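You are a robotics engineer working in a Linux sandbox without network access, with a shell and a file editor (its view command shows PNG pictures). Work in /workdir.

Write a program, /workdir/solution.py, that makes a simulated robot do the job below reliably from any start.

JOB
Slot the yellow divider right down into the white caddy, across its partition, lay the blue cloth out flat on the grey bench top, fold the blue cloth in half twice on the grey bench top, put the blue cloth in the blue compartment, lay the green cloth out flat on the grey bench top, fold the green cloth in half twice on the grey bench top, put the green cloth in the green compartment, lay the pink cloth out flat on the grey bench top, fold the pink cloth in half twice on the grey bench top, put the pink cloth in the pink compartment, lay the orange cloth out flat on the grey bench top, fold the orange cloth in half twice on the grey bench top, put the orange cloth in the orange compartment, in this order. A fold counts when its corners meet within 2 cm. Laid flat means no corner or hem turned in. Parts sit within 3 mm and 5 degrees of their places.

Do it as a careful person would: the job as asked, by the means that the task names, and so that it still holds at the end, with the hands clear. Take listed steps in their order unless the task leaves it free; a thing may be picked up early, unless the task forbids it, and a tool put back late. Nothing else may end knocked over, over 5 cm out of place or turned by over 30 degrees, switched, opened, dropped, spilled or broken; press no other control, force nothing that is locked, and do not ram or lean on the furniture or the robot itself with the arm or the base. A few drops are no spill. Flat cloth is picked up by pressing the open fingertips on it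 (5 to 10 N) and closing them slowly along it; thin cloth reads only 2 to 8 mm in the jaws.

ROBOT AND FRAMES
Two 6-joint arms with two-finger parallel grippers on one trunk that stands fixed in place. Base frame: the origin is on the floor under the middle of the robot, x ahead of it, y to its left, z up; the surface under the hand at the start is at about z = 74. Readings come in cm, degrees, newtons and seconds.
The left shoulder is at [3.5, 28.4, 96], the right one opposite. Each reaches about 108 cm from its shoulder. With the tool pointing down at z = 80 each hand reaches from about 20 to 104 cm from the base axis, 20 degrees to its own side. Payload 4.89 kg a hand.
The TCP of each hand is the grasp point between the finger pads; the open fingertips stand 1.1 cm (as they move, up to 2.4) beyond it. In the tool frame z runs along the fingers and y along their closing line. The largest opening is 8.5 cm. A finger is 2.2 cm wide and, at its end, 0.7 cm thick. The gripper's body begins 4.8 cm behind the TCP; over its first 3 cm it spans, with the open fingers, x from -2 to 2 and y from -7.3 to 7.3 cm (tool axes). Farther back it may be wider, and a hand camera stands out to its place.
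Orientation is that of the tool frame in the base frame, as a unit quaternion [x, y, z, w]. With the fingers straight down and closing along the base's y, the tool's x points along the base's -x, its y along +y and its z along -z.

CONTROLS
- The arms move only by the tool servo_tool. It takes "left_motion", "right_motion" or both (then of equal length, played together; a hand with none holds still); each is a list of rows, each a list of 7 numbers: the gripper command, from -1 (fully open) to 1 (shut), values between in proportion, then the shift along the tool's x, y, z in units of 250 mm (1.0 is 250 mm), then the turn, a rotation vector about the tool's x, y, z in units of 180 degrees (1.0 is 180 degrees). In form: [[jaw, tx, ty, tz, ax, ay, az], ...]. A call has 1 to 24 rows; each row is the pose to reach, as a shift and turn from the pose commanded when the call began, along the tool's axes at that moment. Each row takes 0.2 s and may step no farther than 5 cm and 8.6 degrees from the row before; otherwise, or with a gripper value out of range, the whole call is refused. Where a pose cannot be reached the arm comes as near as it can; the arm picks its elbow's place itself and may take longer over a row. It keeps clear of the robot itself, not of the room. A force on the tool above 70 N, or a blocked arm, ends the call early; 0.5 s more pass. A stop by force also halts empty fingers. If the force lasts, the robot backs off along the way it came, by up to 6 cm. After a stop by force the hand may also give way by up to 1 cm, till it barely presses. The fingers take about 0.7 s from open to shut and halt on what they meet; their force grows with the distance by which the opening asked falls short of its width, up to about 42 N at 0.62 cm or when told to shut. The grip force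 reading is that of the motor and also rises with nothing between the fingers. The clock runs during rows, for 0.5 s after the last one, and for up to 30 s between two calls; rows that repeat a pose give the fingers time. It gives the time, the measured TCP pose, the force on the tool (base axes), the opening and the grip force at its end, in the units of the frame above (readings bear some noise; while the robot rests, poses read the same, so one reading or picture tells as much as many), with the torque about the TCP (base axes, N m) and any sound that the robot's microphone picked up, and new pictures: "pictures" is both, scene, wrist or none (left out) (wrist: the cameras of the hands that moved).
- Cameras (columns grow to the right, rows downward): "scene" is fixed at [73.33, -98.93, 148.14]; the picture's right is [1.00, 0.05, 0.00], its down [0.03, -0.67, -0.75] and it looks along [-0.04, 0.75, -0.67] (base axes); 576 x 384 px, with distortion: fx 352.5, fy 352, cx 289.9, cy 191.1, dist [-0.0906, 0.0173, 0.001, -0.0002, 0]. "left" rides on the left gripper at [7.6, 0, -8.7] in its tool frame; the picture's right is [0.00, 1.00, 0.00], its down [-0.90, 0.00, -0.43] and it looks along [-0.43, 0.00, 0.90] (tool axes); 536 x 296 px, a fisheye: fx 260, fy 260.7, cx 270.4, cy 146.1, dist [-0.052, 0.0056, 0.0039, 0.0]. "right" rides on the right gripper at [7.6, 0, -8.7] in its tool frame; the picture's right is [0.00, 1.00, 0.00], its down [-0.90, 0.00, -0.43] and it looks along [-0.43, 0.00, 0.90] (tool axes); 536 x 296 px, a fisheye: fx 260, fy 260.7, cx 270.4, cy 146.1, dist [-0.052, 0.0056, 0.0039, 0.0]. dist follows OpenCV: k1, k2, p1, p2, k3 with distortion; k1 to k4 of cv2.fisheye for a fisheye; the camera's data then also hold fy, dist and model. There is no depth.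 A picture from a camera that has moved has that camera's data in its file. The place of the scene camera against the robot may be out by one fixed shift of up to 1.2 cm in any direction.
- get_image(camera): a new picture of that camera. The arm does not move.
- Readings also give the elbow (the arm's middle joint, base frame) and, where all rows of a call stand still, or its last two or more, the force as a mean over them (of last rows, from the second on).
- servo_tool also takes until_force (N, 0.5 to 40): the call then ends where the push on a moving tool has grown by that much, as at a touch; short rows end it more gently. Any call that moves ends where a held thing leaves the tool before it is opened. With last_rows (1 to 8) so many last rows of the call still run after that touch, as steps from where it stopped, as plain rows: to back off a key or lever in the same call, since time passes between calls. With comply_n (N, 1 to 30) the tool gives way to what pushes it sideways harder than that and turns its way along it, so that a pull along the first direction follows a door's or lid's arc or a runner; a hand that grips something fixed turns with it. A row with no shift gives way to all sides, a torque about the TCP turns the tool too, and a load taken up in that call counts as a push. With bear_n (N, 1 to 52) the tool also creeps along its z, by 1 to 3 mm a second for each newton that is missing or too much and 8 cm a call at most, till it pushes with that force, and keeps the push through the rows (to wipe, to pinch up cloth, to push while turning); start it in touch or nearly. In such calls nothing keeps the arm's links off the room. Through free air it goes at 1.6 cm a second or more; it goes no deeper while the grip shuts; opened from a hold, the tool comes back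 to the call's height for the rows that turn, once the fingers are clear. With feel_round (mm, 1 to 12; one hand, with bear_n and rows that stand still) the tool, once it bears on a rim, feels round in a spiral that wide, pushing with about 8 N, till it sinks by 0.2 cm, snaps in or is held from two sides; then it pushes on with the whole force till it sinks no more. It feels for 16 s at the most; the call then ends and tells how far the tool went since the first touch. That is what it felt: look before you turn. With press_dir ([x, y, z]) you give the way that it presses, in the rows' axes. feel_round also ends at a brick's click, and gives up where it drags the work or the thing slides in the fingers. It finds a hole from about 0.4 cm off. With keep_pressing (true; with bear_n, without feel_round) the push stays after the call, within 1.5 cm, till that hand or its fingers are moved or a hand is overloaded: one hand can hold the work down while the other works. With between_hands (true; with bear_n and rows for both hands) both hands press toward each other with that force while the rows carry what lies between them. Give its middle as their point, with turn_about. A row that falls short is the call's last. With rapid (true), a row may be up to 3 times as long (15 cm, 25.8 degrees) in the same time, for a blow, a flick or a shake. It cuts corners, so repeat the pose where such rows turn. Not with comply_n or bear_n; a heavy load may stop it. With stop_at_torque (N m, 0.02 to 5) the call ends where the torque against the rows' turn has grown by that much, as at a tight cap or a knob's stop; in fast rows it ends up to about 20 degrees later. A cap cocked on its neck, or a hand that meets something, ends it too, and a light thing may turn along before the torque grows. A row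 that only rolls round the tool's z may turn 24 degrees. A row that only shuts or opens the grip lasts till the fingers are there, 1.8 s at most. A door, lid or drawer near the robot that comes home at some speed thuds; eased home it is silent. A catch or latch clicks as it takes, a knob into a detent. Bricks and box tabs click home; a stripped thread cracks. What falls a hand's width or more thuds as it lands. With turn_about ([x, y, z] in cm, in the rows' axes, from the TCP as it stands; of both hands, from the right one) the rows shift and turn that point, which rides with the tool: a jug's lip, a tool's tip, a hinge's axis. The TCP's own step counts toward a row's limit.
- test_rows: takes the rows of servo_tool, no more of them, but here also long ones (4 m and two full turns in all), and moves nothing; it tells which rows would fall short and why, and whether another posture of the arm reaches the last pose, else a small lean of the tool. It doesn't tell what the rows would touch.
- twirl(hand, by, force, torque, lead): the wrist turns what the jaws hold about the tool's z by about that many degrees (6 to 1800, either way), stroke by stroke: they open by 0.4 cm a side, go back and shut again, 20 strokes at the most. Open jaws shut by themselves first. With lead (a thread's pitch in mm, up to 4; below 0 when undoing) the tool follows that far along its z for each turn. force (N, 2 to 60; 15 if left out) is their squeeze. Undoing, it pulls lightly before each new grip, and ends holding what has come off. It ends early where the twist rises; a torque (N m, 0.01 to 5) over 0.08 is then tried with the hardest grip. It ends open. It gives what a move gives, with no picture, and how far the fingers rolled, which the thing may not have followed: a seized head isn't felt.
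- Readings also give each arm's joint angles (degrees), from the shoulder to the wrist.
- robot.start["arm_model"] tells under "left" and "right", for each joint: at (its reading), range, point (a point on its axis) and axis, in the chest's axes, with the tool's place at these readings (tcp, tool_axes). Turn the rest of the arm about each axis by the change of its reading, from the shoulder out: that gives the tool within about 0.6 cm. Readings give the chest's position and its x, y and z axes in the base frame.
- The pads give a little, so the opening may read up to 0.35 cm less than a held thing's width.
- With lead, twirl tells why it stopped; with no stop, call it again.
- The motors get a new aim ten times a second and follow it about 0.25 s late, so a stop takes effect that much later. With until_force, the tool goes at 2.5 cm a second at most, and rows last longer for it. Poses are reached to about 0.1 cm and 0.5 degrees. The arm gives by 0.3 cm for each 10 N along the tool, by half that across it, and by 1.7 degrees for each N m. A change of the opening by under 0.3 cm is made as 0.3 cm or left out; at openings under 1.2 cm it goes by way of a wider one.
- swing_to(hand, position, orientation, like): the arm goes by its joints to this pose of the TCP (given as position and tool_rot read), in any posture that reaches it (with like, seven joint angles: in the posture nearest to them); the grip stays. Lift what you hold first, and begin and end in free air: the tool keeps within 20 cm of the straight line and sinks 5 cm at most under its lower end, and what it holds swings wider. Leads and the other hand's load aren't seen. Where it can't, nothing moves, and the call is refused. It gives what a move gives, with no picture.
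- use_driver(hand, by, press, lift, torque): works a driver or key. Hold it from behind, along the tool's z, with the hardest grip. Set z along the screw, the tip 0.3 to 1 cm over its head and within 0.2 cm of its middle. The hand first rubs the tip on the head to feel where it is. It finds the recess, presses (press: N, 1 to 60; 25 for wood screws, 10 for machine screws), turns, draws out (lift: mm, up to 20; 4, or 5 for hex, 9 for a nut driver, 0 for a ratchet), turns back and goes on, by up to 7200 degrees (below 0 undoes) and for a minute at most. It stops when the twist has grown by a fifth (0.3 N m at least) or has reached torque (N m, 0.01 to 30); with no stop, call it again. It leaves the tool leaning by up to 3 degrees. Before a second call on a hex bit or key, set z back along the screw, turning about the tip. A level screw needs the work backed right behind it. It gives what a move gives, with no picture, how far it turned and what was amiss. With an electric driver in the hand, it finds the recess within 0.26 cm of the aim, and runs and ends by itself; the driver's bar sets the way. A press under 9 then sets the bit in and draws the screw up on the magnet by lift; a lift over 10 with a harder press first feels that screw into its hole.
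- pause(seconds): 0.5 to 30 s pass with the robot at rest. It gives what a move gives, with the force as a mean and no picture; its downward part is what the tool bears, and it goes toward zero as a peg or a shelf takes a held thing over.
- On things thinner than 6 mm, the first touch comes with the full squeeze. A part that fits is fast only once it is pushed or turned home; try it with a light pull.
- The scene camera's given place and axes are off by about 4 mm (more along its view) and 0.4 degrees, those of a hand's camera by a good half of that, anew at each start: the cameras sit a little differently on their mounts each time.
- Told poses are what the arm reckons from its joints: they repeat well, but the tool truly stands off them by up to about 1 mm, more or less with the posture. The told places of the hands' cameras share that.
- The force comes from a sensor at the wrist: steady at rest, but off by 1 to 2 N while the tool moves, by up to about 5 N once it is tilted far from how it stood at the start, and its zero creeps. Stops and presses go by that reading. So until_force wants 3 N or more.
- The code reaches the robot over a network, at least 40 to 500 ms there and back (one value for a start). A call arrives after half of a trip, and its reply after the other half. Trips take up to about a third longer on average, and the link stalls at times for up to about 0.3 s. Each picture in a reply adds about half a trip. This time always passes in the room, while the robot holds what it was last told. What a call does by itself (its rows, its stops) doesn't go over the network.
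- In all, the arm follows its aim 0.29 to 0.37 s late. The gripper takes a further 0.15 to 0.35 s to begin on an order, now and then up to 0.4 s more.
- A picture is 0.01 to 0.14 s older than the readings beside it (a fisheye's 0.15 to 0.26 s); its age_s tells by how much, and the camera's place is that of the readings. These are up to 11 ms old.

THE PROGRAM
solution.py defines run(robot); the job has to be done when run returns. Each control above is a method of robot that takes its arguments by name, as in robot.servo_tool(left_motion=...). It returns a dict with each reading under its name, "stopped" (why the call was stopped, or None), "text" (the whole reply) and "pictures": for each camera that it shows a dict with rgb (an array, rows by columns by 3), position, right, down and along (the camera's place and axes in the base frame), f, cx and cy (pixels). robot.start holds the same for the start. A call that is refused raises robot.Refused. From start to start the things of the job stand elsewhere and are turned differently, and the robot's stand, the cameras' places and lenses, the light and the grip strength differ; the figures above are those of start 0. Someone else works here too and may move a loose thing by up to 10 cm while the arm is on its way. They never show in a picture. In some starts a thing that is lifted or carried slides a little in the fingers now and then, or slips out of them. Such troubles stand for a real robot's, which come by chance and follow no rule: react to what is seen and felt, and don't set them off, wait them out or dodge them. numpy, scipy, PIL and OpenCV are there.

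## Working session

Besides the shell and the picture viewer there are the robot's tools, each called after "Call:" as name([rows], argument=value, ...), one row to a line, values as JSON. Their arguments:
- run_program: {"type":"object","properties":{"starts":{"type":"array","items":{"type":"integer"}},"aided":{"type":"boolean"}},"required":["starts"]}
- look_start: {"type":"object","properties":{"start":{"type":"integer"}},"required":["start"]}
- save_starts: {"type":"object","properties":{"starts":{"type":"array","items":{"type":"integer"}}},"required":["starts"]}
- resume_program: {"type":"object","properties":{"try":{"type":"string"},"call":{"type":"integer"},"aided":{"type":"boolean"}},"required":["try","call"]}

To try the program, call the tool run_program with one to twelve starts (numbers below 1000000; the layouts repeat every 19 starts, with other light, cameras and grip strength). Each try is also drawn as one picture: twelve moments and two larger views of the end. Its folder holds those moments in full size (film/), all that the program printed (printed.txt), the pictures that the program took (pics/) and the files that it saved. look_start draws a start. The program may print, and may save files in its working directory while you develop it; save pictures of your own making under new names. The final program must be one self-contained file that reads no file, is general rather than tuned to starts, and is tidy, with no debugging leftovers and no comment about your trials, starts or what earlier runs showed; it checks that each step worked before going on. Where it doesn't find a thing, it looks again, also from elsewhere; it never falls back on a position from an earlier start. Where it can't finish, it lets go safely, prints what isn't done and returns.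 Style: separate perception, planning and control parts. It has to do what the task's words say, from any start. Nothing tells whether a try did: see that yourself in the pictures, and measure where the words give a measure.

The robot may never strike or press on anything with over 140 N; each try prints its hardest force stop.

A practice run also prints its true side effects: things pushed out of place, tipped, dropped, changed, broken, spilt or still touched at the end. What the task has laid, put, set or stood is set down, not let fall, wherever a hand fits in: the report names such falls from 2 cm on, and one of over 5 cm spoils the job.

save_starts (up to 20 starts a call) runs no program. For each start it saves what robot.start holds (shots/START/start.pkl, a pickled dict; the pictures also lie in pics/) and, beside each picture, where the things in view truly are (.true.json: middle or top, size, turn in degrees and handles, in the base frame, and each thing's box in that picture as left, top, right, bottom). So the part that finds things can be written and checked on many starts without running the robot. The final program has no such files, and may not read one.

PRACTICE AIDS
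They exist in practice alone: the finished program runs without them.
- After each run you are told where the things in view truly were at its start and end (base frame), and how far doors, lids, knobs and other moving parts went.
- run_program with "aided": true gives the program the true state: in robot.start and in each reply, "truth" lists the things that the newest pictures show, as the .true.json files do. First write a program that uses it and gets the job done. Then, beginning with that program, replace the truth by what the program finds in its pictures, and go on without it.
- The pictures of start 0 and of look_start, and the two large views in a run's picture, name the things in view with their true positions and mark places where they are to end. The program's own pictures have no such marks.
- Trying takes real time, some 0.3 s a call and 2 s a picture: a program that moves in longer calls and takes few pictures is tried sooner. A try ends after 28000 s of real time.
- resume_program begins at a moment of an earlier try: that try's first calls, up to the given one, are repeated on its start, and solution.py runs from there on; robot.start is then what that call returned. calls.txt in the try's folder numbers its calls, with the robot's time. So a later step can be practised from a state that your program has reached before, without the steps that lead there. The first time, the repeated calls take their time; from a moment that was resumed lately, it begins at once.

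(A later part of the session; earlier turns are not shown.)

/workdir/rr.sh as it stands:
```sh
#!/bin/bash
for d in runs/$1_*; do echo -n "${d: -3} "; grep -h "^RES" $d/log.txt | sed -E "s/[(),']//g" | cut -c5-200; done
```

```bash
cd /workdir && cat src/p2_cloth.py; cat src/e27.py; cat src/dev2.py src/dev3.py src/cap.py
```

```text
# ---- the cloths and the room on the bench ----------------------------------------------

@dataclass
class Corner:
    """A corner of a cloth's outline."""
    tip: np.ndarray
    ahead: np.ndarray  # the way its side runs, anticlockwise round the cloth
    behind: np.ndarray  # the way its other side runs
    straight: tuple  # how far each of these two sides runs straight
    place: float  # how far along the outline it lies
    promise: float  # how much it looks like one of the cloth's own four corners, lying flat
    pointed: float  # 1 for a right or sharp angle, less for a blunt one


@dataclass
class Hem:
    """A side of a cloth that lies nearly flat."""
    ends: np.ndarray
    outward: np.ndarray
    short: np.ndarray  # at either end, how much of the cloth's length is missing between this side and the opposite one
    nicks: np.ndarray  # at either end, how much of the corner is missing


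class Cloth:
    """A cloth's outline as seen from above."""

    STEP = 0.2

    def __init__(self, outline, top):
        self.top = top
        outline = ndimage.gaussian_filter1d(outline, 1.5, axis=0, mode="wrap")
        run = np.r_[0, np.cumsum(norm(np.roll(outline, -1, 0) - outline))]
        self.perimeter = run[-1]
        places = np.arange(0, self.perimeter, self.STEP)
        self.outline = np.stack([np.interp(places, run[:-1], c, period=self.perimeter) for c in outline.T], -1)
        self.area = area(self.outline)
        self.opened = self.area / CLOTH_SIDE ** 2
        self.middle = centroid(self.outline)
        outward = -leftward(unit(np.roll(self.outline, -2, 0) - np.roll(self.outline, 2, 0)))
        self.whole = bool(top.read(top.seen, self.outline + 0.5 * outward).min() > 0.5)
        beside, beyond = (top.read(top.hsv[..., 2], self.outline + gap * outward) for gap in (0.7, 2.0))
        self.shadow = np.clip(1 - beside / (beyond + 1e-6), 0, 0.3)

    def stretch_of(self, index, start, end):
        """The indices of the outline between two distances from one of its points."""
        return (index + np.round(np.linspace(start, end, int(abs(end - start) / self.STEP) + 1) / self.STEP)
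                ).astype(int) % len(self.outline)

    def corners(self):
        reach = int(1.6 / self.STEP)
        ahead = np.roll(self.outline, -reach, 0) - self.outline
        before = self.outline - np.roll(self.outline, reach, 0)
        bend = np.degrees(np.arctan2(cross(before, ahead), (before * ahead).sum(1)))
        peaks = (bend > 30) & (bend == ndimage.maximum_filter1d(bend, 2 * reach + 1, mode="wrap"))
        return [self.corner_at(index) for index in np.flatnonzero(peaks)]

    def corner_at(self, index):
        lines, straight, roughness = [], [], 0.0
        for sense in (1, -1):
            near = self.outline[self.stretch_of(index, 0.8 * sense, 3.8 * sense)]
            point, way = fit_line(near)
            lines.append((point, way))
            roughness = max(roughness, cross(way, near - point).std())
            far = self.outline[self.stretch_of(index, 0.8 * sense, CLOTH_SIDE * sense)] - point
            astray = abs(cross(way, far)) > 0.25 + 0.08 * (far @ way)
            straight.append(0.8 + self.STEP * np.argmax(np.r_[astray, True]))
        (_, ahead), (_, behind) = lines
        angle = np.degrees(np.arctan2(cross(ahead, behind), ahead @ behind)) % 360
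        tip = crossing(*lines) if 60 < angle < 135 else self.outline[index]
        blunt = norm(tip - self.outline[index])
        shadow = self.shadow[self.stretch_of(index, -4, 4)].mean()
        doubt = (((angle - 90) / 14) ** 2 + (roughness / 0.11) ** 2 + (max(blunt - 0.4, 0) / 0.7) ** 2
                 + (max(shadow - 0.01, 0) / 0.04) ** 2 + (3 / min(straight)) ** 2)
        return Corner(tip if blunt < 1.2 else self.outline[index], ahead, behind, tuple(straight),
                      index * self.STEP, float(1 / (1 + doubt / 3) ** 2), float(np.clip((145 - angle) / 45, 0, 1)))

    @cached_property
    def frame(self):
        """The corners, anticlockwise, of the four straight sides that fit the outline best."""
        box = rectangle(*bounding_box(self.outline))
        sides = []
        for a, b in zip(box, np.roll(box, -1, 0)):
            point, way = a, unit(b - a)
            share = (self.outline - a) @ way / norm(b - a)
            for tolerance in (1.2, 0.5, 0.3):
                near = (abs(cross(way, self.outline - point)) < tolerance) & (abs(share - 0.5) < 0.4)
                if near.sum() * self.STEP > 0.3 * norm(b - a):
                    point, way = fit_line(self.outline[near][np.argsort(share[near])])
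            sides.append((point, way))
        return np.array([crossing(sides[k - 1], sides[k]) for k in range(4)])

    @property
    def sides(self):
        return norm(np.roll(self.frame, -1, 0) - self.frame)

    def dent(self):
        """How far the outline strays from its frame."""
        return max(abs(depth_inside(self.outline, point)) for point in along_sides(self.frame, 12))

    def unevenness(self):
        """By how much the outline falls short of that of a flat cloth; zero or less if nothing is turned in."""
        diagonals = np.ptp(self.outline @ unit(self.frame[:2] - self.frame[2:]).T, axis=0)
        return max(CLOTH_SIDE - 1.0 - self.sides.min(), self.dent() - 1.0, np.sqrt(2) * CLOTH_SIDE - 1.9 - diagonals.min())

    def hems(self):
        for k in range(4):
            a, b, c, d = np.roll(self.frame, -k, 0)
            yield Hem(np.array([a, b]), -leftward(unit(b - a)), np.clip(CLOTH_SIDE - 0.3 - norm([d - a, c - b]), 0, 4),
                      np.array([max(-depth_inside(self.outline, end), 0) for end in (a, b)]))

    def stagger(self, toward):
        """How far apart the layers of a folded cloth end at the corner that lies toward a direction."""
        before, corner, after = np.roll(self.frame, 1 - np.argmax(self.frame @ toward), 0)[:3]
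        near = self.outline[norm(self.outline - corner) < 9]
        ways = unit(corner - before), unit(corner - after)
        tips = [near[np.argmax(near @ (outward + 0.25 * along))] for outward, along in (ways, ways[::-1])]
        return float(norm(tips[0] - tips[1]))

    def first_fold_error(self, crease):
        """By how much the outline falls short of that of a well doubled cloth; zero or less if the corners meet."""
        stagger = max(self.stagger(sense * leftward(crease) - crease) for sense in (1, -1))
        widths, lengths = np.sort(self.sides).reshape(2, 2)
        return max(lengths[1] - CLOTH_SIDE - 0.65, CLOTH_SIDE - 1.5 - lengths[0], widths[1] - CLOTH_SIDE / 2 - 0.75,
                   stagger - 1.4, self.dent() - 1.3)

    def rumple(self):
        """How sharply the shade changes well inside the outline, as it does round a flap that lies on top."""
        slope = ndimage.gaussian_gradient_magnitude(np.log(self.top.rgb.sum(-1) + 1e-3), 1.5) / self.top.cell
        inner = ndimage.binary_erosion(self.top.filled(self.outline), iterations=round(3.1 / self.top.cell))
        return float(np.percentile(slope[inner], 97)) if inner.any() else np.inf

    def second_fold_error(self, open_corner):
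        """The same for a cloth that is folded twice."""
        return max(self.sides.max() - CLOTH_SIDE / 2 - 0.42, self.stagger(open_corner) - 1.5, self.dent() - 1.2,
                   5 * (self.rumple() - 0.2))


def fit_line(points):
    """A point on the line through the points, and the way that they run along it."""
    middle = points.mean(0)
    way = np.linalg.svd(points - middle, full_matrices=False)[2][0]
    return middle, way if way @ (points[-1] - points[0]) >= 0 else -way


def crossing(first, second):
    (p, u), (q, v) = first, second
    return p + u * cross(q - p, v) / cross(u, v)


def find_cloth(view, colour, z, near, ignore=None):
    """The cloth of a colour near a place, or None. What lies in the polygon 'ignore' is left out."""
    top = TopView(view, z, near, 30, 0.12)
    wanted = ~top.filled(ignore) if ignore is not None else True
    core = top.mask(colour) & wanted
    rough = top.outlines(core, 45)
    if not rough:
        return None
    patch = top.filled(rough[0])
    hue, saturation = COLOURS[colour][0], np.median(top.hsv[..., 1][patch & core])
    mask = (abs(wrap(top.hsv[..., 0] - hue)) < COLOURS[colour][1] + 4) & (top.hsv[..., 1] > 0.5 * saturation)
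    mask &= ndimage.binary_dilation(patch, iterations=12) & wanted
    return Cloth(top.outlines(ndimage.binary_closing(mask | patch & ndimage.binary_erosion(patch, iterations=4),
                                                     iterations=2), 0)[0], top)


def stowing_error(view, caddy, colour, open_corner):
    """By how much a cloth falls short of lying folded within its compartment. Its outline takes in its label."""
    middle = caddy.to_base([*LABELS[colour], 0.3])
    cloth = find_cloth(view, colour, middle[2], middle)
    if cloth is None or not label_covered(view, caddy, colour):
        return np.inf
    farthest = abs(caddy.to_own(at_height(cloth.outline, middle[2]))[:, :2] - LABELS[colour]).max()
    return max(farthest - 9.2, cloth.sides.max() - 14.8, cloth.stagger(open_corner) - 1.4)


def places_in_caddy(view, caddy, colour):
    """The places, clear of the caddy's walls, that show a cloth's colour; those off its own label first."""
    places = [place for label in sorted(LABELS, key=lambda label: label == colour) for place in on_label(label, 5)]
    return [caddy.to_base(place) for place in places
            if view.share_of(colour, caddy.to_base(at_height(along_sides(rectangle(place, 0, 3, 3), 3), 0.5))) > 0.8]


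class BenchMap:
    """What covers the bench, kept up to date from the pictures."""

    CENTRE, HALF, CELL = (65.0, 0.0), 70, 0.5

    def __init__(self):
        steps = np.arange(int(2 * self.HALF / self.CELL) + 1) * self.CELL - self.HALF
        self.xy = self.CENTRE + np.stack(np.meshgrid(steps, steps, indexing="ij"), -1)
        self.known, self.blocked = np.zeros((2, len(steps), len(steps)), bool)
        self.cloths = {colour: self.known.copy() for colour in CLOTHS}
        self.solids = {}  # the outlines of the caddy and of the divider's stand

    def cells(self, polygon):
        points = np.round((polygon - self.xy[0, 0]) / self.CELL).astype(np.int32)[:, ::-1]
        return cv2.fillPoly(np.zeros(self.known.shape, np.uint8), [points.copy()], 1) > 0

    def update(self, view, bench_z):
        top = TopView(view, bench_z, self.CENTRE, self.HALF, self.CELL)
        seen = top.seen & (norm(self.xy - view.position[:2]) < view.position[2] - bench_z)
        self.known |= seen
        bare, outside = seen.copy(), ~self.cells(self.solids["caddy"])
        for colour, layer in self.cloths.items():
            cloth = ndimage.binary_opening(top.mask(colour) & outside, iterations=2)
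            layer[seen] = ndimage.binary_fill_holes(ndimage.binary_dilation(cloth, iterations=2))[seen]
            bare &= ~layer
        self.blocked[bare] = ((top.hsv[..., 1] > 0.14) | (top.hsv[..., 2] < 0.64))[bare]

    def near_edge(self):
        """Where, seen from the caddy toward the robot, the bench ends."""
        x, y = np.moveaxis(self.xy, -1, 0)
        counted = self.known & (abs(y) < 25) & (x < self.solids["caddy"][:, 0].min() + 3)
        mostly_floor = (self.blocked & counted).sum(1) > np.maximum(0.7 * counted.sum(1), 20 / self.CELL)
        return x[mostly_floor].max(initial=0)

    def place_of(self, colour):
        patches, count = ndimage.label(self.cloths[colour])
        sizes = np.bincount(patches.ravel())[1:] * self.CELL ** 2
        return self.xy[patches == 1 + np.argmax(sizes)].mean(0) if count and sizes.max() > 60 else None

    def forget(self, colour):
        self.cloths[colour][:] = False

    def cloths_in(self, polygon):
        inside = self.cells(polygon)
        return [colour for colour, layer in self.cloths.items() if layer[inside].sum() * self.CELL ** 2 > 25]


class Room:
    """What is in one cloth's way on the bench: other cloths less so than hard things and the bench's end."""

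    def __init__(self, bench, colour):
        self.bench = bench
        hard = [ndimage.binary_opening(bench.blocked | ~bench.known, iterations=2), bench.xy[..., 0] <= bench.near_edge(),
                *map(bench.cells, bench.solids.values())]
        soft = [layer for other, layer in bench.cloths.items() if other != colour]
        self.hindrance = np.float32(np.any(soft, 0) + 2.0 * np.any(hard, 0))

    def crowding(self, polygon):
        return self.hindrance[self.bench.cells(polygon)].sum() * self.bench.CELL ** 2

    def is_hard(self, polygon):
        return self.hindrance[self.bench.cells(polygon)].max(initial=0) > 1

    def fingers_fit(self, place):
        return (self.crowding(rectangle(place, 0, 8, 8)) < 110
                and all(depth_inside(outline, place) < -3.2 for outline in self.bench.solids.values()))


OFFS = [(0,0),(0,5),(-5,0),(-15,0),(-10,0),(0,10),(5,0),(-10,5),(0,-5),(5,5),(-10,-5),(5,-10)]
def prelude(robot):
    lo = Lookout(Hands(Arms(robot), Reach(robot.start))); lo.survey(); lo.bench.solids["stand"] = rectangle(lo.caddy.position + [0, 21, 0], 0, 34, 5)
    s = ClothStep(lo, "blue"); s.moves = iter(range(6)); s.leeway = 5
    s.near = np.array(TRUTH["blue cloth"]["centre"][:2])
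    return lo, s
def first(s):
    H = s.hands
    c = s.lay_flat()
    spot = s.spot(); plan = H.choose(first_folds(c, spot, s.reach, s.room(), s.laid)); note_sides(s.colour, plan, 1)
    H.fold(plan); s.note_laid(spot, plan)
    return s.see(42, 0.4)
_un = Cloth.unevenness
Cloth.unevenness = lambda self: _un(self) - 0.3 * (_un(self) > 0)
def report(s, tag, open_corner, *more):
    cloth = s.see(30, 0.7); e = cloth.second_fold_error(open_corner)
    print("\nRES", tag, _N[0], *more, layers("blue", s.laid), f"E{e:.1f}", "top", round(TRUTH["blue cloth"]["top_z"] - 74, 1)); return cloth
def run(robot):
    try: trial(Spy(robot))
    except Stop: print("VAR STOP")
    except Exception: print("RES", _tb.format_exc()[-130:].replace("\n", " "))
def layers(colour, way):
    c = corners_of(colour)[order()][[1, 0, 3, 2]]; m = np.array(TRUTH[colour + " cloth"]["centre"]); q = c[:3, :2] - c[3, :2]
    lat = leftward(way) * np.sign((c[:, :2].mean(0) - m[:2]) @ leftward(way))
    return f"M {norm(c[:, None, :2] - c[:, :2]).max():.1f} {norm(c[:, None] - c).max():.1f} {fmt(q @ way)}{fmt(q @ lat)} z{fmt(c[:, 2] - 74)}"
def trial(robot):
    lo, s = prelude(robot); H, A = s.hands, s.arms
    k = OFFS.index(which(robot)); b = (5.2, 6.0)[k % 2]; s.BITES = b, 11.2 - b, 4.4
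    doubled = first(s); z = s.reach.bench_z; crease = s.laid
    f = H.choose(second_folds(doubled.frame, z, s.room())); e = f.track.way; LAY[2] = (corners_of("blue")[:, :2] - doubled.middle) @ e
    open_corner = unit(e - crease); oh = min(HANDS, key=lambda h: f.grips[h].xy @ crease)
    H.clamp(f); A.follow(f.ascent(s.reach), step=2.7); w = f"{A.width(oh):.2f}/{A.width(OTHER[oh]):.2f}"; H.lay(f, 2.8); H.stroke(f.smoothing())
    s.note_laid(doubled.middle + 6.4 * e, f); report(s, "F", open_corner, w)
    p1, p2 = f.uncurling(); H.stroke(p1); A.follow(p2.push(), bear_n=5)
    report(s, "    d", open_corner)
    Ws = []; _after(Hands, "clamp", lambda self, r, c: Ws.append([self.arms.width(h) for h in c.grips][0]))
    plan = s.take_up(crease, open_corner); (hand,) = plan.grips
    A.follow(plan.ascent(s.reach), step=2.7); label_in_place(A.look(hand), lo.caddy, "blue"); w = A.width(hand)
    top = lambda: round(TRUTH["blue cloth"]["top_z"] - 74, 1); mid = lo.caddy.to_base([*LABELS["blue"], 0])[:2]
    H.lay(plan, 2.8); A.look(hand); before = layers("blue", plan.turned(e))[:10], top()
    H.stroke(plan.smoothing()); view = lo.look_down(mid, 30)
    E = stowing_error(view, lo.caddy, "blue", plan.turned(open_corner))
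    print("\nRES    ", b, Ws, w, f"{heading(plan.track.way):.0f}", *before, layers("blue", plan.turned(e)), top(), f"E{E:.1f}", fmt(np.array(TRUTH["blue cloth"]["centre"][:2]) - mid))
def dist(name):
    t = TRUTH.get(name + " cloth")
    if not t or "own_corners" not in t: return "?"
    c = np.array(t["own_corners"]); return f"{[round(float(norm(c[i, :2] - c[j, :2])), 1) for i, j in ((0, 1), (1, 2), (2, 3), (3, 0), (0, 2), (1, 3))]} {(c[:, 2] - 74).round(1)} {t['lies_open']} top{round(t['top_z'] - 74, 1)}".replace(",", "")
def _after(cls, name, f):
    o = getattr(cls, name)
    def wrapped(self, *a, **k):
        r = None
        try: r = o(self, *a, **k); return r
        finally: f(self, r, *a)
    setattr(cls, name, wrapped)
def _seen(self, c, colour, height, thickness, *a):
    head = "SEE", _N[0], colour, thickness, "|", f"t{self.arms.reply['clock']:.0f}"
    if c is None: print("VAR NOCLOTH")
    elif thickness < 0.3 and c.opened < 0.78: print(*head, round(c.opened, 2))
    else: print(*head, f"u{c.unevenness():.2f}" if thickness < 0.3 else f"{c.sides.round(1)} d{c.dent():.1f}", "| T", dist(colour))
_after(Lookout, "see_cloth", _seen)
_LOOK = [0]
_after(Arms, "look", lambda *a: _LOOK.__setitem__(0, _N[0]))
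def _chosen(self, p, *a):
    if p is None: return
    f = lambda g: [(h[0], *[round(float(x), 1) for x in (*q.tips[:2], q.yaw, q.lean)]) for h, q in g.items()]
    if isinstance(p, Stroking): print("PLAN", _LOOK[0], repr(f(p.at(0, 0, 0, 1.5))), "|", "st" + "/".join(f"{heading(t.way):.0f}" for t in p.tracks))
    else: print("PLAN", _LOOK[0], repr(f(p.grips)), "|", len(p.grips), f"way{heading(p.track.way):.0f} ", f"t{p.tilt}" * (p.tilt not in (0, 40)), f"d{p.drag}" * (p.drag == 4))
_after(Hands, "choose", _chosen)
_after(Hands, "pinch", lambda self, r, poses: print("W", [self.arms.width(h) for h in poses]))
_after(Hands, "clamp", lambda self, r, c, *a: print("W", [self.arms.width(h) for h in c.grips]))
_after(Hands, 'take_up', lambda self, r, c: print('UP', c.bite, r))
_after(Hands, "stretch", lambda self, r, p: r and print("SPAN", round(r.track.span)))
_after(Hands, "slot", lambda self, r, *a: print("VAR SLOT", r and round(r, 2), self.arms.reply["clock"]))
_after(DividerStep, "feel_in_slot", lambda self, r: (print("FELT", r and (r.position, round(r.dip, 2))), show("yellow divider")))
_after(Cloth, "first_fold_error", lambda self, r, w: print(f"E{r:.2f}"))
_after(Cloth, "second_fold_error", lambda self, r, w: print(f"E{r:.2f} st{self.stagger(w):.1f}"))
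_se = stowing_error
def stowing_error(view, caddy, colour, w):
    r = _se(view, caddy, colour, w); print("SEE", _N[0], colour, 1.0, f"| E{r:.2f} | T", dist(colour)); return r
def label_in_place(view, caddy, colour):
    print(f"L{view.share_of(colour, caddy.to_base(along_sides(on_label(colour, LABEL_SIDE - 1.6), 10))):.2f}"); return True
_run = run
def run(robot):
    try: _run(Spy(robot))
    except Stop: print("VAR STOP")
    except Exception: print("VAR", _tb.format_exc()[-700:])
LAY = {}
def corners_of(colour): return np.array(TRUTH[colour + " cloth"]["own_corners"])
def note_sides(colour, plan, k):
    if colour + " cloth" not in TRUTH: return
    h, g = next(iter(plan.grips.items())); way = direction(heading(plan.track.way) - plan.track.yaws[h] + g.yaw)
    LAY[k] = (corners_of(colour)[:, :2] - np.mean([p.tips[:2] for p in plan.grips.values()], 0)) @ way
    LAY["z"] = corners_of(colour)[:, 2] - 74
def order(): return np.argsort([{(0, 0): 0, (1, 0): 1, (1, 1): 2, (0, 1): 3}[int(a > 0), int(b > 0)] for a, b in zip(LAY[1], LAY[2])])
def fmt(v): return "[" + " ".join(f"{x:.1f}" for x in v) + "]"
def layers(colour, way):
    c = corners_of(colour)[order()]; m = np.array(TRUTH[colour + " cloth"]["centre"]); q = c[:, :2] - c[0, :2]
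    lat = leftward(way) * np.sign((c[:, :2].mean(0) - m[:2]) @ leftward(way))
    return f"MAX {norm(c[:, None, :2] - c[:, :2]).max():.1f} long{fmt(-q[1:] @ way)} lat{fmt(q[1:] @ lat)} z{fmt(c[:, 2] - 74)}"
_AM = {'left': {'at': [10.23, 14.58, 0.0, 92.03, 106.61, 90.01, 10.23], 'range': [[-170.0, 170.0], [-95.0, 112.0], [0.0, 0.0], [2.0, 164.0], [-66.0, 273.0], [-170.0, 170.0], [-175.0, 175.0]], 'point': [[6.0, 42.0, 0.0], [3.55, 28.42, 0.0], [3.55, 28.42, 0.0], [16.41, 39.41, 41.13], [53.37, 32.74, 29.92], [51.12, 20.24, 29.92], [60.96, 18.47, 19.92]], 'axis': [[0.0, 0.0, -1.0], [0.1776, 0.9841, 0.0], [0.0, 0.0, 0.0], [0.1776, 0.9841, 0.0], [-0.1776, -0.9841, 0.0], [0.9841, -0.1776, -0.0001], [0.0001, -0.0003, 1.0]], 'slides': [False, False, False, False, False, False, False], 'tcp': [60.96, 18.47, 5.72], 'tool_axes': [[-1.0, 0.0, 0.0001], [0.0, 1.0, 0.0003], [-0.0001, 0.0003, -1.0]]}, 'right': {'at': [-4.86, -7.1, 0.0, 104.7, 97.55, 89.95, -4.87], 'range': [[-170.0, 170.0], [-95.0, 112.0], [0.0, 0.0], [2.0, 164.0], [-66.0, 273.0], [-170.0, 170.0], [-175.0, 175.0]], 'point': [[6.0, -42.0, 0.0], [7.17, -28.25, 0.0], [7.17, -28.25, 0.0], [0.83, -40.86, 42.17], [39.54, -44.15, 36.98], [40.62, -31.49, 36.98], [50.57, -32.33, 26.98]], 'axis': [[0.0, 0.0, 1.0], [0.0846, 0.9964, 0.0], [0.0, 0.0, 0.0], [0.0846, 0.9964, 0.0], [-0.0846, -0.9964, 0.0], [-0.9964, 0.0846, 0.0009], [-0.0009, 0.0009, -1.0]], 'slides': [False, False, False, False, False, False, False], 'tcp': [50.56, -32.32, 12.77], 'tool_axes': [[-1.0, -0.0003, 0.0009], [-0.0003, 1.0, 0.0009], [-0.0009, 0.0009, -1.0]]}}
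def resumed(robot):
    robot = Spy(robot); robot.start = dict(robot.start)
    robot.start.setdefault("arm_model", _AM)
    lo = Lookout(Hands(Arms(robot), Reach(robot.start))); lo.arms.look("scene")
    lo.note_caddy(Placed(at_height(np.array(TRUTH["grey bench top"]["top"]) - [6, 29.3, 0], 74.37), 0.0)); lo.reach.bench_z = 73.92
    lo.bench.solids["stand"] = rectangle(lo.caddy.position + [0, 21, 0], 0, *STAND_SIZE)
    return lo
CAP[0] = 1800
```

```bash
cd /workdir && ./rr.sh 039; cat src/p0_head.py | sed -n 1,92p
```

```text
209 F 56 0.32/0.35 M 0.8 1.8 [-0.1 0.6 0.1][-0.1 0.4 0.4] z[1.9 1.6 0.2 0.1] E-0.4 top 2.0
    d 61 M 0.6 1.1 [-0.4 0.1 0.1][0.3 0.4 0.4] z[1.1 1.1 0.2 0.1] E-0.4 top 1.8
    5.2 [1.04] 0.93 0 M 2.6 2.9  2.8 M 2.2 2.6 [2.2 2.1 1.6][0.2 0.7 0.9] z[1.5 1.8 0.5 0.5] 2.3 E-0.1 [-0.5 0.1]
211 F 55 0.41/0.41 M 1.2 2.0 [-1.1 -0.0 -0.2][0.4 0.1 0.2] z[1.8 1.8 0.3 0.2] E-0.0 top 1.8
    d 60 M 0.8 1.5 [-0.8 -0.2 -0.1][-0.2 0.1 0.2] z[1.2 1.7 0.3 0.2] E-0.5 top 1.9
    5.2 [1.12] 0.48 0 M 3.8 3.8  3.3 M 3.5 3.5 [2.8 3.0 3.5][-1.7 -0.3 -0.3] z[1.5 1.8 0.5 0.8] 2.5 E-0.8 [-1.0 -0.4]
212 F 55 0.88/0.44 M 1.7 1.9 [-0.7 -0.2 0.2][-1.1 -0.5 0.3] z[1.8 1.5 1.0 0.7] E-0.1 top 1.8
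    d 60 M 1.8 1.8 [-0.6 0.1 0.3][-1.2 -0.6 0.3] z[1.1 1.1 0.8 0.5] E-0.1 top 1.7
    6.0 [0.55 0.88] 0.84 0 M 3.5 3.5  2.9 M 5.0 5.0 [0.2 0.6 1.6][-5.0 -2.9 -1.2] z[1.7 1.6 1.2 1.5] 2.7 E1.3 [0.5 0.2]
213 F 55 0.43/0.43 M 1.1 1.7 [0.9 1.0 0.4][-0.3 -0.2 0.2] z[1.7 1.6 0.6 0.3] E-0.3 top 1.8
    d 60 M 1.0 1.6 [0.4 1.0 0.4][-0.3 -0.1 0.2] z[1.6 1.5 0.5 0.3] E-0.3 top 1.9
    5.2 [0.52 0.88] 0.84 -0 M 3.4 3.4  2.8 M 4.1 4.1 [2.3 2.5 1.8][-3.5 -2.1 -0.8] z[1.8 1.7 1.0 1.8] 2.6 E2.1 [-1.0 -0.2]
215 F 57 0.32/0.56 M 0.9 1.8 [-0.5 0.2 0.1][0.7 0.6 0.4] z[1.7 1.7 0.2 0.1] E-0.3 top 2.1
    d 62 M 1.2 2.0 [-0.6 0.4 0.1][1.0 0.7 0.3] z[1.7 1.5 0.2 0.1] E-0.3 top 2.1
    6.0 [0.64] 0.48 -0 M 2.1 2.5  3.9 M 2.0 2.6 [0.3 -0.5 1.4][-1.9 -0.6 -1.2] z[2.7 1.8 0.5 1.0] 3.3 E0.8 [-1.5 -0.1]
216 F 55 0.43/0.49 M 1.8 2.3 [-1.3 -1.2 0.4][0.7 0.1 0.1] z[1.8 1.5 0.3 0.1] E0.2 top 1.8
    d 60 M 1.0 1.7 [-0.6 0.0 0.2][0.9 0.4 0.5] z[1.4 1.1 0.3 0.1] E-0.3 top 1.5
    5.2 [0.52 0.72] 0.68 -0 M 1.4 1.7  2.3 M 1.0 1.5 [0.0 0.1 0.9][0.4 0.4 0.3] z[1.7 1.6 0.5 0.5] 2.1 E-0.6 [-0.3 -0.0]
218 F 59 0.36/0.40 M 1.5 2.0 [-0.4 1.1 0.1][0.6 0.5 0.3] z[2.1 1.4 0.3 0.2] E0.2 top 2.1
    d 64 M 1.5 1.7 [0.0 1.3 0.2][0.8 0.7 0.3] z[1.0 1.0 0.2 0.1] E0.0 top 1.9
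    6.0 [0.76] 0.72 -0 M 1.9 2.0  4.1 M 1.8 2.0 [1.0 1.8 1.3][0.3 0.1 -0.2] z[1.5 1.4 0.7 0.6] 2.4 E-0.5 [-0.6 0.1]
220 F 59 0.32/0.44 M 1.6 2.2 [-0.0 1.4 0.4][1.0 0.3 0.4] z[1.7 0.2 0.2 0.1] E0.0 top 1.9
    d 64 M 1.6 1.8 [-0.2 0.8 0.2][1.6 0.7 0.2] z[0.9 0.1 0.2 0.1] E0.6 top 1.9
    5.2 [0.97] 0.44 0 M 0.7 1.3  2.6 M 0.7 1.2 [0.3 0.7 0.4][0.2 -0.1 -0.3] z[1.6 0.6 0.5 0.5] 2.3 E-0.6 [-1.1 0.2]
222 F 63 0.40/0.36 M 2.1 2.1 [-1.2 0.8 -0.1][-0.8 -0.7 0.3] z[0.8 0.6 0.2 0.1] E0.0 top 1.9
    d 68 M 1.6 1.6 [-0.8 0.7 -0.1][-0.0 -0.5 0.2] z[0.7 0.5 0.2 0.1] E0.2 top 1.7
    6.0 [0.59] 0.52 -0 M 1.7 1.8  4.8 M 1.6 1.7 [-1.3 0.3 -0.2][0.0 -0.4 0.1] z[1.1 0.9 0.6 0.5] 2.4 E-1.0 [-0.1 -0.1]
226 F 65 0.37/0.41 M 1.3 2.1 [-1.1 -0.1 0.1][0.7 0.1 0.6] z[1.7 0.9 0.3 0.1] E-0.3 top 1.8
    d 70 M 1.3 1.6 [-1.1 0.1 0.1][0.6 0.1 0.5] z[1.0 0.8 0.2 0.1] E0.0 top 1.5
    5.2 [0.96] 0.78 0 M 1.5 1.7  3.3 M 1.5 1.7 [-0.9 0.3 0.6][-0.0 -0.5 -0.3] z[1.6 1.2 0.8 0.8] 2.4 E-0.2 [-0.2 -0.2]
227 F 58 0.36/0.21 M 2.5 2.9 [-2.5 -1.7 -0.5][0.7 0.7 0.2] z[1.4 2.0 0.7 0.1] E0.4 top 2.0
    d 63 M 3.1 3.8 [-3.1 -1.1 -0.5][0.1 0.7 0.2] z[2.4 1.2 0.5 0.1] E0.1 top 2.4
    6.0 [0.61] 0.48 -0 M 2.4 2.9  3.3 M 2.3 2.8 [-1.9 -0.2 0.4][-0.3 -0.2 -0.3] z[2.6 1.7 1.0 0.5] 2.6 E-0.9 [-0.5 -0.1]
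229 F 62 0.39/0.57 M 1.5 2.3 [-1.5 -0.1 -0.4][0.0 0.0 0.0] z[1.8 1.7 0.3 0.1] E-0.4 top 1.8
    d 67 M 1.0 1.4 [-0.9 0.1 -0.2][-0.0 -0.0 0.2] z[1.1 1.5 0.2 0.1] E-0.4 top 1.5
 line 1825 in take_up     raise Trouble"its lower half would not come up" <run_path>.Trouble: its lower half would not come up 
"""Slots the divider into the caddy, then lays out, folds and puts away four cloths.

Parts: geometry, perception, planning, control and the job itself. Units: cm, degrees, newtons.
"""
import contextlib
import itertools
from dataclasses import dataclass, replace
from functools import cached_property

import cv2
import numpy as np
from scipy import ndimage
from scipy.optimize import least_squares
from scipy.spatial.transform import Rotation

HANDS = ("left", "right")
SIDE = {"left": 1.0, "right": -1.0}
OTHER = {"left": "right", "right": "left"}
CLOTHS = ("blue", "green", "pink", "orange")

NOMINAL_BENCH_Z = 74.0
FULL_OPENING = 8.5
LEAST_OPENING = 1.4  # the fingers reach narrower openings only by a slow detour
FINGERTIP = 2.4  # how far the shut fingertips stand beyond the TCP

# The caddy in its own frame, whose x runs along the divider's slot.
CADDY_SIDE, CADDY_HEIGHT, CADDY_FLOOR = 34.0, 4.0, 0.45
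LABEL_SIDE = 13.0
LABELS = {"blue": (-8.4, 8.4), "green": (-8.4, -8.4), "pink": (8.4, 8.4), "orange": (8.4, -8.4)}
DIVIDER_SIZE = np.array([33.0, 0.4, 5.2])
STAND_SIZE = (22.0, 5.0)
CLOTH_SIDE = 25.5


class Trouble(Exception):
    """A step did not go as planned."""


# ======================================================================================
# Geometry
# ======================================================================================

def turn(axis, degrees):
    return Rotation.from_euler(axis, degrees, degrees=True).as_matrix()


def norm(v):
    return np.linalg.norm(v, axis=-1)


def unit(v):
    v = np.asarray(v, float)
    return v / (norm(v)[..., None] + 1e-12)


def heading(v):
    return float(np.degrees(np.arctan2(v[1], v[0])))


def direction(degrees):
    return np.array([np.cos(np.radians(degrees)), np.sin(np.radians(degrees))])


def leftward(v):
    return np.stack([-v[..., 1], v[..., 0]], -1)


def cross(a, b):
    return a[..., 0] * b[..., 1] - a[..., 1] * b[..., 0]


def wrap(angle, period=360.0, about=0.0):
    return (angle - about + period / 2) % period - period / 2 + about


def at_height(xy, z):
    xy = np.asarray(xy, float)[..., :2]
    return np.concatenate([xy, np.full(xy.shape[:-1] + (1,), z)], -1)


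def rectangle(centre, yaw, length, width):
    """The corners of a rectangle, anticlockwise."""
    u = direction(yaw)
    signs = np.array([[1, 1], [-1, 1], [-1, -1], [1, -1]]) / 2
    return np.asarray(centre)[:2] + (signs * [length, width]) @ np.array([u, leftward(u)])


def along_sides(polygon, count):
    """So many evenly spaced points on each side of a polygon."""
    return np.vstack(np.linspace(polygon, np.roll(polygon, -1, 0), count, endpoint=False))
```

```bash
cd /workdir && cat src/p3_plan.py; cat src/dev.py
```

```text
# ======================================================================================
# Planning
# ======================================================================================

CAMERA_IN_TOOL = np.array([7.6, 0.0, -8.7])
FINGERTIP_HALF_SIZE = np.array([1.1, 0.7])
FINGER_RISE = 1.3  # how far the fingertips draw back as they open


@dataclass(frozen=True)
class Pose:
    """A pose of a hand. At yaw 0 and lean 0 the fingers point down and close along the base's y;
    a positive lean swings them away from the hand's camera."""
    position: np.ndarray
    yaw: float = 0.0
    lean: float = 0.0
    opening: float = FULL_OPENING
    roll: float = 0.0

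    @property
    def axes(self):
        return turn("ZYX", [self.yaw, -self.lean, self.roll]) @ np.diag([-1.0, 1.0, -1.0])

    @property
    def xy(self):
        return self.position[:2]

    @property
    def tips(self):
        return self.position + (FINGERTIP - FINGER_RISE * (self.opening / FULL_OPENING) ** 2) * self.axes[:, 2]

    def but(self, **changes):
        return replace(self, **changes)

    def at(self, xy=None, z=None):
        return self.but(position=at_height(self.xy if xy is None else xy, self.position[2] if z is None else z))

    def raised(self, by):
        return self.at(z=self.position[2] + by)

    def toward(self, other, share):
        return Pose(*(a + share * (b - a) for a, b in zip(vars(self).values(), vars(other).values())))


def touching(xy, z, yaw, opening=0.0, tilt=(0.0, 0.0)):
    """The pose that has the fingertips over a place and their lowest edge at a height.

    'tilt' points the way that the wrist leans; its length is the angle.
    """
    pose = Pose(at_height(xy, z), yaw, -direction(yaw) @ tilt, opening, -leftward(direction(yaw)) @ tilt)
    edge = abs(pose.axes[2, :2]) @ (FINGERTIP_HALF_SIZE + [0, opening / 2])
    return pose.but(position=2 * pose.position - pose.tips).raised(edge)


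def viewpoint(xy, z, yaw=0.0, lean=-14.0):
    """The pose that puts the hand's camera over a place, which then shows clear of the fingers."""
    pose = Pose(at_height(xy, z), yaw, lean)
    return pose.but(position=pose.position - pose.axes @ CAMERA_IN_TOOL)


class Reach:
    """A simple model of the two arms: what they reach and how near they come to each other."""

    def __init__(self, start):
        self.bench_z = NOMINAL_BENCH_Z
        self.base = {}
        for hand in HANDS:
            model = start["arm_model"][hand]
            joints = np.array(model["point"]) + start["chest position"]
            tcp = np.array(model["tcp"]) + start["chest position"]
            sideways = np.array(model["axis"][1])
            in_plane = joints - np.outer(joints @ sideways, sideways)
            self.base[hand] = joints[0]
            self.length = norm(in_plane[3] - in_plane[1]) + norm(in_plane[4] - in_plane[3])
            self.offset = abs((joints[5] - joints[0]) @ sideways)
            self.hand_length = abs((joints[5] - tcp) @ model["axis"][6])
            self.wrist_length = abs((joints[6] - joints[5]) @ model["axis"][5])

    def wrist(self, pose):
        return pose.position - self.hand_length * pose.axes[:, 2]

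    def bearing(self, hand, xy):
        """The heading of the arm's plane; the hand can turn nearly half a turn either way from it."""
        ray = np.asarray(xy)[:2] - self.base[hand][:2]
        return heading(ray) + SIDE[hand] * np.degrees(np.arcsin(min(1.0, self.offset / norm(ray))))

    def spare(self, hand, pose):
        """How much of the arm's length is left over in this pose."""
        ray = self.wrist(pose) - self.base[hand]
        forward = np.sqrt(max(norm(ray[:2]) ** 2 - self.offset ** 2, 0.0)) - self.wrist_length
        return self.length - np.hypot(forward, ray[2])

    def reaches(self, hand, pose):
        wrist = self.wrist(pose)
        return (wrist[0] > self.base[hand][0] + 16.5 and self.spare(hand, pose) > 2.5
                and abs(pose.yaw - self.bearing(hand, wrist)) < 165)

    def allows(self, *stages):
        return all(all(self.reaches(*item) for item in poses.items()) and self.gap(self.with_rests(poses)) > 1.5
                   for poses in stages)

    def passes(self, first, last):
        """Whether the arms keep clear of each other on the straight way between two pairs of poses."""
        least = min(3.3, self.gap(first), max(self.gap(last), 1.5)) - 0.3
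        return all(self.gap({hand: first[hand].toward(last[hand], share) for hand in HANDS}) > least
                   for share in np.linspace(0.1, 1, 10))

    def drawn_in(self, hand, pose):
        """The pose, moved toward the arm's base as far as it takes to reach it with ease."""
        for _ in range(60):
            if self.spare(hand, pose) > 4:
                break
            pose = pose.at(pose.xy + unit(self.base[hand][:2] - pose.xy))
        return pose

    def balls(self, hand, pose):
        """Middles and radii of balls that cover the hand, its camera, the wrist and the forearm."""
        wrist = self.wrist(pose)
        forward = at_height(direction(self.bearing(hand, wrist)), 0)
        outward = SIDE[hand] * at_height(leftward(forward), 0)
        bend = wrist - self.wrist_length * forward
        spread = 2.0 + pose.opening / 3
        in_tool = [(0, pose.opening / 2, 0), (0, -pose.opening / 2, 0), (0, spread, -6), (0, -spread, -6),
                   CAMERA_IN_TOOL, (0, 0, -12), (0, 0, -18)]
        on_arm = [wrist, (wrist + bend) / 2, bend, bend + 6 * outward]
        on_arm += [bend + self.offset * outward - back * forward for back in (0, 8, 16)]
        middles = np.vstack([pose.position + np.array(in_tool) @ pose.axes.T, on_arm])
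        return middles, np.array([2.0, 2.0, 2.8, 2.8, 3.2, 4.8, 4.8] + [5.0] * len(on_arm))

    def gap(self, poses):
        """The least distance between the two arms."""
        (a, radii_a), (b, radii_b) = (self.balls(hand, poses[hand]) for hand in HANDS)
        return float((norm(a[:, None] - b) - radii_a[:, None] - radii_b).min())

    def rest(self, hand, yaw=0.0):
        """A pose out of the way of the other hand and of its camera."""
        return Pose(at_height(self.base[hand][:2] + [40.0, SIDE[hand] * 8.0], self.bench_z + 30),
                    float(np.clip(yaw, -120, 120)))

    def with_rests(self, poses, now=None):
        return {hand: poses.get(hand) or self.rest(hand, now[hand].yaw if now else 0.0) for hand in HANDS}

    def route(self, now, goals):
        """The stages that take the hands to goals, over the things on the bench and round each other."""
        goals = self.with_rests(goals, now)
        clear = self.bench_z + FINGERTIP + 7
        first, last = ({hand: pose.at(z=max(pose.position[2], clear)) for hand, pose in poses.items()}
                       for poses in (now, goals))
        ways = [[]] + [[{**first, hand: last[hand]}] for hand in HANDS]
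        for hand in HANDS:
            aside = self.rest(hand, first[hand].yaw)
            ways.append([{**first, hand: aside}, {**last, hand: aside}])
        apart = [self.with_rests({}, poses) for poses in (first, last)]
        via = next((via for via in ways if all(map(self.passes, [first] + via, via + [last]))), apart)
        stages = [first]
        for stage in (*via, last):
            midway = {hand: stages[-1][hand].toward(stage[hand], 0.5) for hand in HANDS}
            if min(self.spare(*item) for item in midway.items()) < 2.5:
                stages.append({hand: self.drawn_in(hand, pose) for hand, pose in midway.items()})
            stages.append(stage)
        return stages + [goals]

    def lookout(self, hand, xy, z, yaw):
        """The pose, turned as little as may be from a yaw, from which a hand looks down on a place."""
        wished = [viewpoint(xy, z, angle) for angle in range(-120, 121, 30)]
        options = [(self.drawn_in(hand, pose), pose) for pose in wished]
        return min(((norm(pose.xy - wish.xy) + abs(pose.yaw - yaw) / 30, pose) for pose, wish in options
                    if self.allows({hand: pose})), key=lambda option: option[0], default=(np.inf, None))



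# ---- dev only
import time as _time, pickle as _pickle, traceback as _tb
_LOG = open("log.txt", "w"); _T0 = _time.time(); TRUTH = {}; _N = [0]
def print(*x):
    _LOG.write(" ".join(map(str, x)) + "\n"); _LOG.flush()
np.set_printoptions(precision=2, suppress=True, linewidth=200)
def which(robot):
    t = robot.start["truth"]; t = t.get("things") if isinstance(t, dict) else t
    x, y, _ = next(q for q in t if q["name"] == "white cloth caddy")["centre"]; return round(x - 64), round(y + 42)
def _note(r):
    t = r.get("truth")
    if t:
        for x in (t.get("things") if isinstance(t, dict) else t): TRUTH[x["name"]] = x
class Stop(BaseException): pass
CAP = [1800]
class Spy:
    def __init__(s, robot):
        s._r = robot; s.start = robot.start; s.Refused = robot.Refused; _note(robot.start); s.last = robot.start
    def __getattr__(s, name):
        def call(**kw):
            if _time.time() - _T0 > CAP[0] and name == "test_rows": raise Stop
            _N[0] += 1
            r = getattr(s._r, name)(**kw); _note(r)
            who = ">".join(f.name for f in _tb.extract_stack()[-7:-1] if f.name not in ("play", "move", "go", "<module>", "_run_code", "_run_module_as_main", "run", "wrapped"))
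            if name == "get_image":
                p = r["pictures"][kw["camera"]]
                _pickle.dump(dict(pic=p, cam=kw["camera"], truth=dict(TRUTH), who=who), open(f"v{_N[0]:04d}.pkl", "wb"))
                print(f"  #{_N[0]} {who} {kw['camera']}")
            elif name == "test_rows": print(f"  #{_N[0]} test", max(map(len, kw.values())), r["text"][:300].replace("\n", " | "))
            elif "clock" in r:
                hs = [h for h in HANDS if h + "_motion" in kw]
                extra = [e for e in r["text"].split("chest axes")[-1].split("\n")[1:] if not e.startswith("truth")]
                print(f"  #{_N[0]} {_time.time()-_T0:.0f}s t={r['clock']} {who}", *[f"| {h[0]} {r[h+'_position']} F{r.get(h+'_mean force', r[h+'_contact_force'])} w{r[h+'_gripper_width']} g{r[h+'_grip_force']}" for h in hs], *([">>", extra] if extra else []))
            return r
        return call
def show(name):
    t = TRUTH.get(name)
    if t: print("TRUE", name, *([t["own_corners"], t["lies_open"], t["top_z"]] if "own_corners" in t else [t["centre"], t["yaw"], t.get("tilt")]))
```

```bash
cd /workdir && for r in 039_start227 038_start227 037_start227 039_start209; do echo == $r; grep -n "clamp\|PLAN" runs/$r/log.txt | grep -v "stroke" | sed -n 3,12p | cut -c1-260; done
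```

```text
== 039_start227
42:PLAN 33 [('l', 64.6, 8.6, -90.2, 0.0), ('r', 64.5, -12.8, 89.8, 0.0)] | 2 way60  t20 
57:PLAN 45 [('l', 77.6, -7.3, -120.1, 9.0), ('r', 73.4, -14.6, 59.9, 9.0)] | 2 way150   
58:  #47 284s t=118.1 clamp>travel>follow | l [77.81, -7.12, 76.31] F[-1.2, 1.1, 3.6] w5.84 g0.3 | r [73.44, -14.89, 76.34] F[0.4, -0.6, 2.5] w5.84 g0.4
59:  #48 292s t=121.4 trial>clamp | l [76.07, -5.97, 76.63] F[1.6, -0.7, 5.2] w1.41 g0.1 | r [71.52, -13.79, 76.73] F[1.1, -1.4, 4.6] w1.36 g0.1
60:  #49 298s t=123.5 trial>clamp | l [75.62, -5.75, 76.68] F[-0.64, -1.31, 4.69] w0.21 g40.1 | r [71.08, -13.56, 76.78] F[2.44, 1.19, 5.32] w0.36 g39.7
61:  #50 301s t=124.7 trial>clamp | l [75.39, -5.53, 77.76] F[-1.0, -2.0, 0.3] w0.21 g39.9 | r [70.78, -13.61, 77.71] F[1.1, 1.6, 0.3] w0.36 g39.4
89:PLAN 65 [('r', 59.7, 2.9, -23.2, 0.0)] | 1 way-0  t20 
90:  #67 381s t=164.7 clamp>travel>follow | r [59.69, 3.08, 75.79] F[0.5, 0.1, 0.8] w7.92 g0.1
91:  #68 395s t=168.5 take_up>clamp | r [58.59, 0.45, 76.62] F[0.7, 2.3, 4.1] w1.36 g1.9
92:  #69 404s t=170.6 take_up>clamp | r [58.34, 0.0, 76.58] F[0.47, 1.87, 3.52] w0.63 g19.2
== 038_start227
71:PLAN 55 [('l', 58.8, 16.6, -105.3, 0.0), ('r', 56.7, -3.3, 107.6, 0.0)] | st165/-162
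80:PLAN 62 [('l', 73.3, 13.2, -55.7, 0.0), ('r', 72.3, -5.0, 83.1, 0.0)] | st34/-7
90:PLAN 70 [('l', 77.4, 15.7, -60.9, 0.0), ('r', 75.1, -1.9, 68.7, 0.0)] | st29/-21
100:PLAN 78 [('l', 58.2, 1.7, -15.3, 10.0), ('r', 77.2, -1.6, 172.0, 10.0)] | 2 way0  t25 
== 037_start227
42:PLAN 33 [('l', 64.4, 11.8, -84.1, 0.0), ('r', 66.6, -9.4, 95.9, 0.0)] | 2 way60  t5 
57:PLAN 45 [('l', 79.4, -2.0, -119.4, 9.0), ('r', 75.2, -9.5, 60.6, 9.0)] | 2 way150   
58:  #47 254s t=118.1 clamp>travel>follow | l [79.72, -1.95, 76.38] F[0.0, 0.5, 0.7] w6.4 g0.1 | r [75.22, -9.86, 76.29] F[0.4, -0.6, 0.4] w6.19 g0.0
59:  #48 267s t=121.4 trial>clamp | l [77.68, -0.71, 76.65] F[0.7, -0.3, 5.4] w1.41 g0.0 | r [73.14, -8.64, 76.66] F[1.3, -1.1, 4.3] w1.41 g0.1
60:  #49 274s t=122.8 trial>clamp | l [77.35, -0.45, 76.72] F[1.29, -0.04, 5.14] w0.57 g7.6 | r [72.78, -8.48, 76.71] F[1.3, -0.52, 3.55] w0.57 g7.4
61:  #50 282s t=125.0 trial>clamp | l [76.99, -0.25, 77.79] F[-0.1, 0.2, 0.0] w0.36 g39.9 | r [72.51, -8.41, 77.87] F[0.7, 0.4, 0.5] w0.36 g40.2
86:PLAN 64 [('r', 62.3, 8.5, -32.6, -0.0)] | 1 way90  t20 
87:  #66 383s t=160.4 clamp>travel>follow | r [62.39, 8.75, 76.13] F[0.0, 0.4, 0.7] w6.19 g0.0
88:  #67 393s t=163.7 trial>clamp | r [61.36, 6.86, 76.6] F[2.5, 1.7, 4.3] w1.41 g1.0
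89:  #68 400s t=165.8 trial>clamp | r [61.04, 6.53, 76.56] F[0.83, 1.78, 3.36] w0.71 g23.2
== 039_start209
41:PLAN 32 [('l', 59.4, 17.4, -88.9, 0.0), ('r', 59.8, -4.1, 91.1, 0.0)] | 2 way-45  t35 
54:PLAN 42 [('l', 64.7, 17.9, -44.6, 9.0), ('r', 70.9, 11.8, 135.4, 9.0)] | 2 way-136   
55:  #44 256s t=117.2 clamp>travel>follow | l [64.56, 18.12, 80.46] F[-0.3, 0.9, 0.2] w5.83 g0.1 | r [71.22, 11.68, 80.47] F[-0.1, 0.5, 0.5] w5.92 g0.1
56:  #45 258s t=118.7 clamp>travel>follow | l [64.61, 18.15, 76.31] F[0.2, 0.6, 0.6] w5.83 g0.0 | r [71.23, 11.69, 76.34] F[0.1, -0.2, 0.2] w5.92 g0.1
57:  #46 266s t=122.0 trial>clamp | l [63.1, 16.65, 76.67] F[0.6, 0.9, 4.3] w1.36 g0.1 | r [69.75, 10.13, 76.6] F[0.0, 1.9, 4.2] w1.39 g0.1
58:  #47 271s t=124.2 trial>clamp | l [62.77, 16.33, 76.7] F[2.05, 0.48, 5.11] w0.49 g4.4 | r [69.4, 9.73, 76.73] F[-0.78, 1.81, 6.16] w0.35 g34.8
59:  #48 277s t=126.1 trial>clamp | l [62.48, 16.12, 77.77] F[2.0, -0.3, -0.6] w0.32 g34.9 | r [69.22, 9.48, 77.71] F[-1.6, 1.5, -0.3] w0.35 g34.6
87:PLAN 63 [('r', 55.7, -4.5, 35.7, 0.0)] | 1 way0  t20 
88:  #65 369s t=166.9 clamp>travel>follow | r [55.89, -4.61, 76.0] F[0.0, 0.1, 1.0] w6.99 g0.1
89:  #66 381s t=170.5 take_up>clamp | r [54.39, -2.61, 76.6] F[1.1, -2.0, 3.5] w1.45 g1.5
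```

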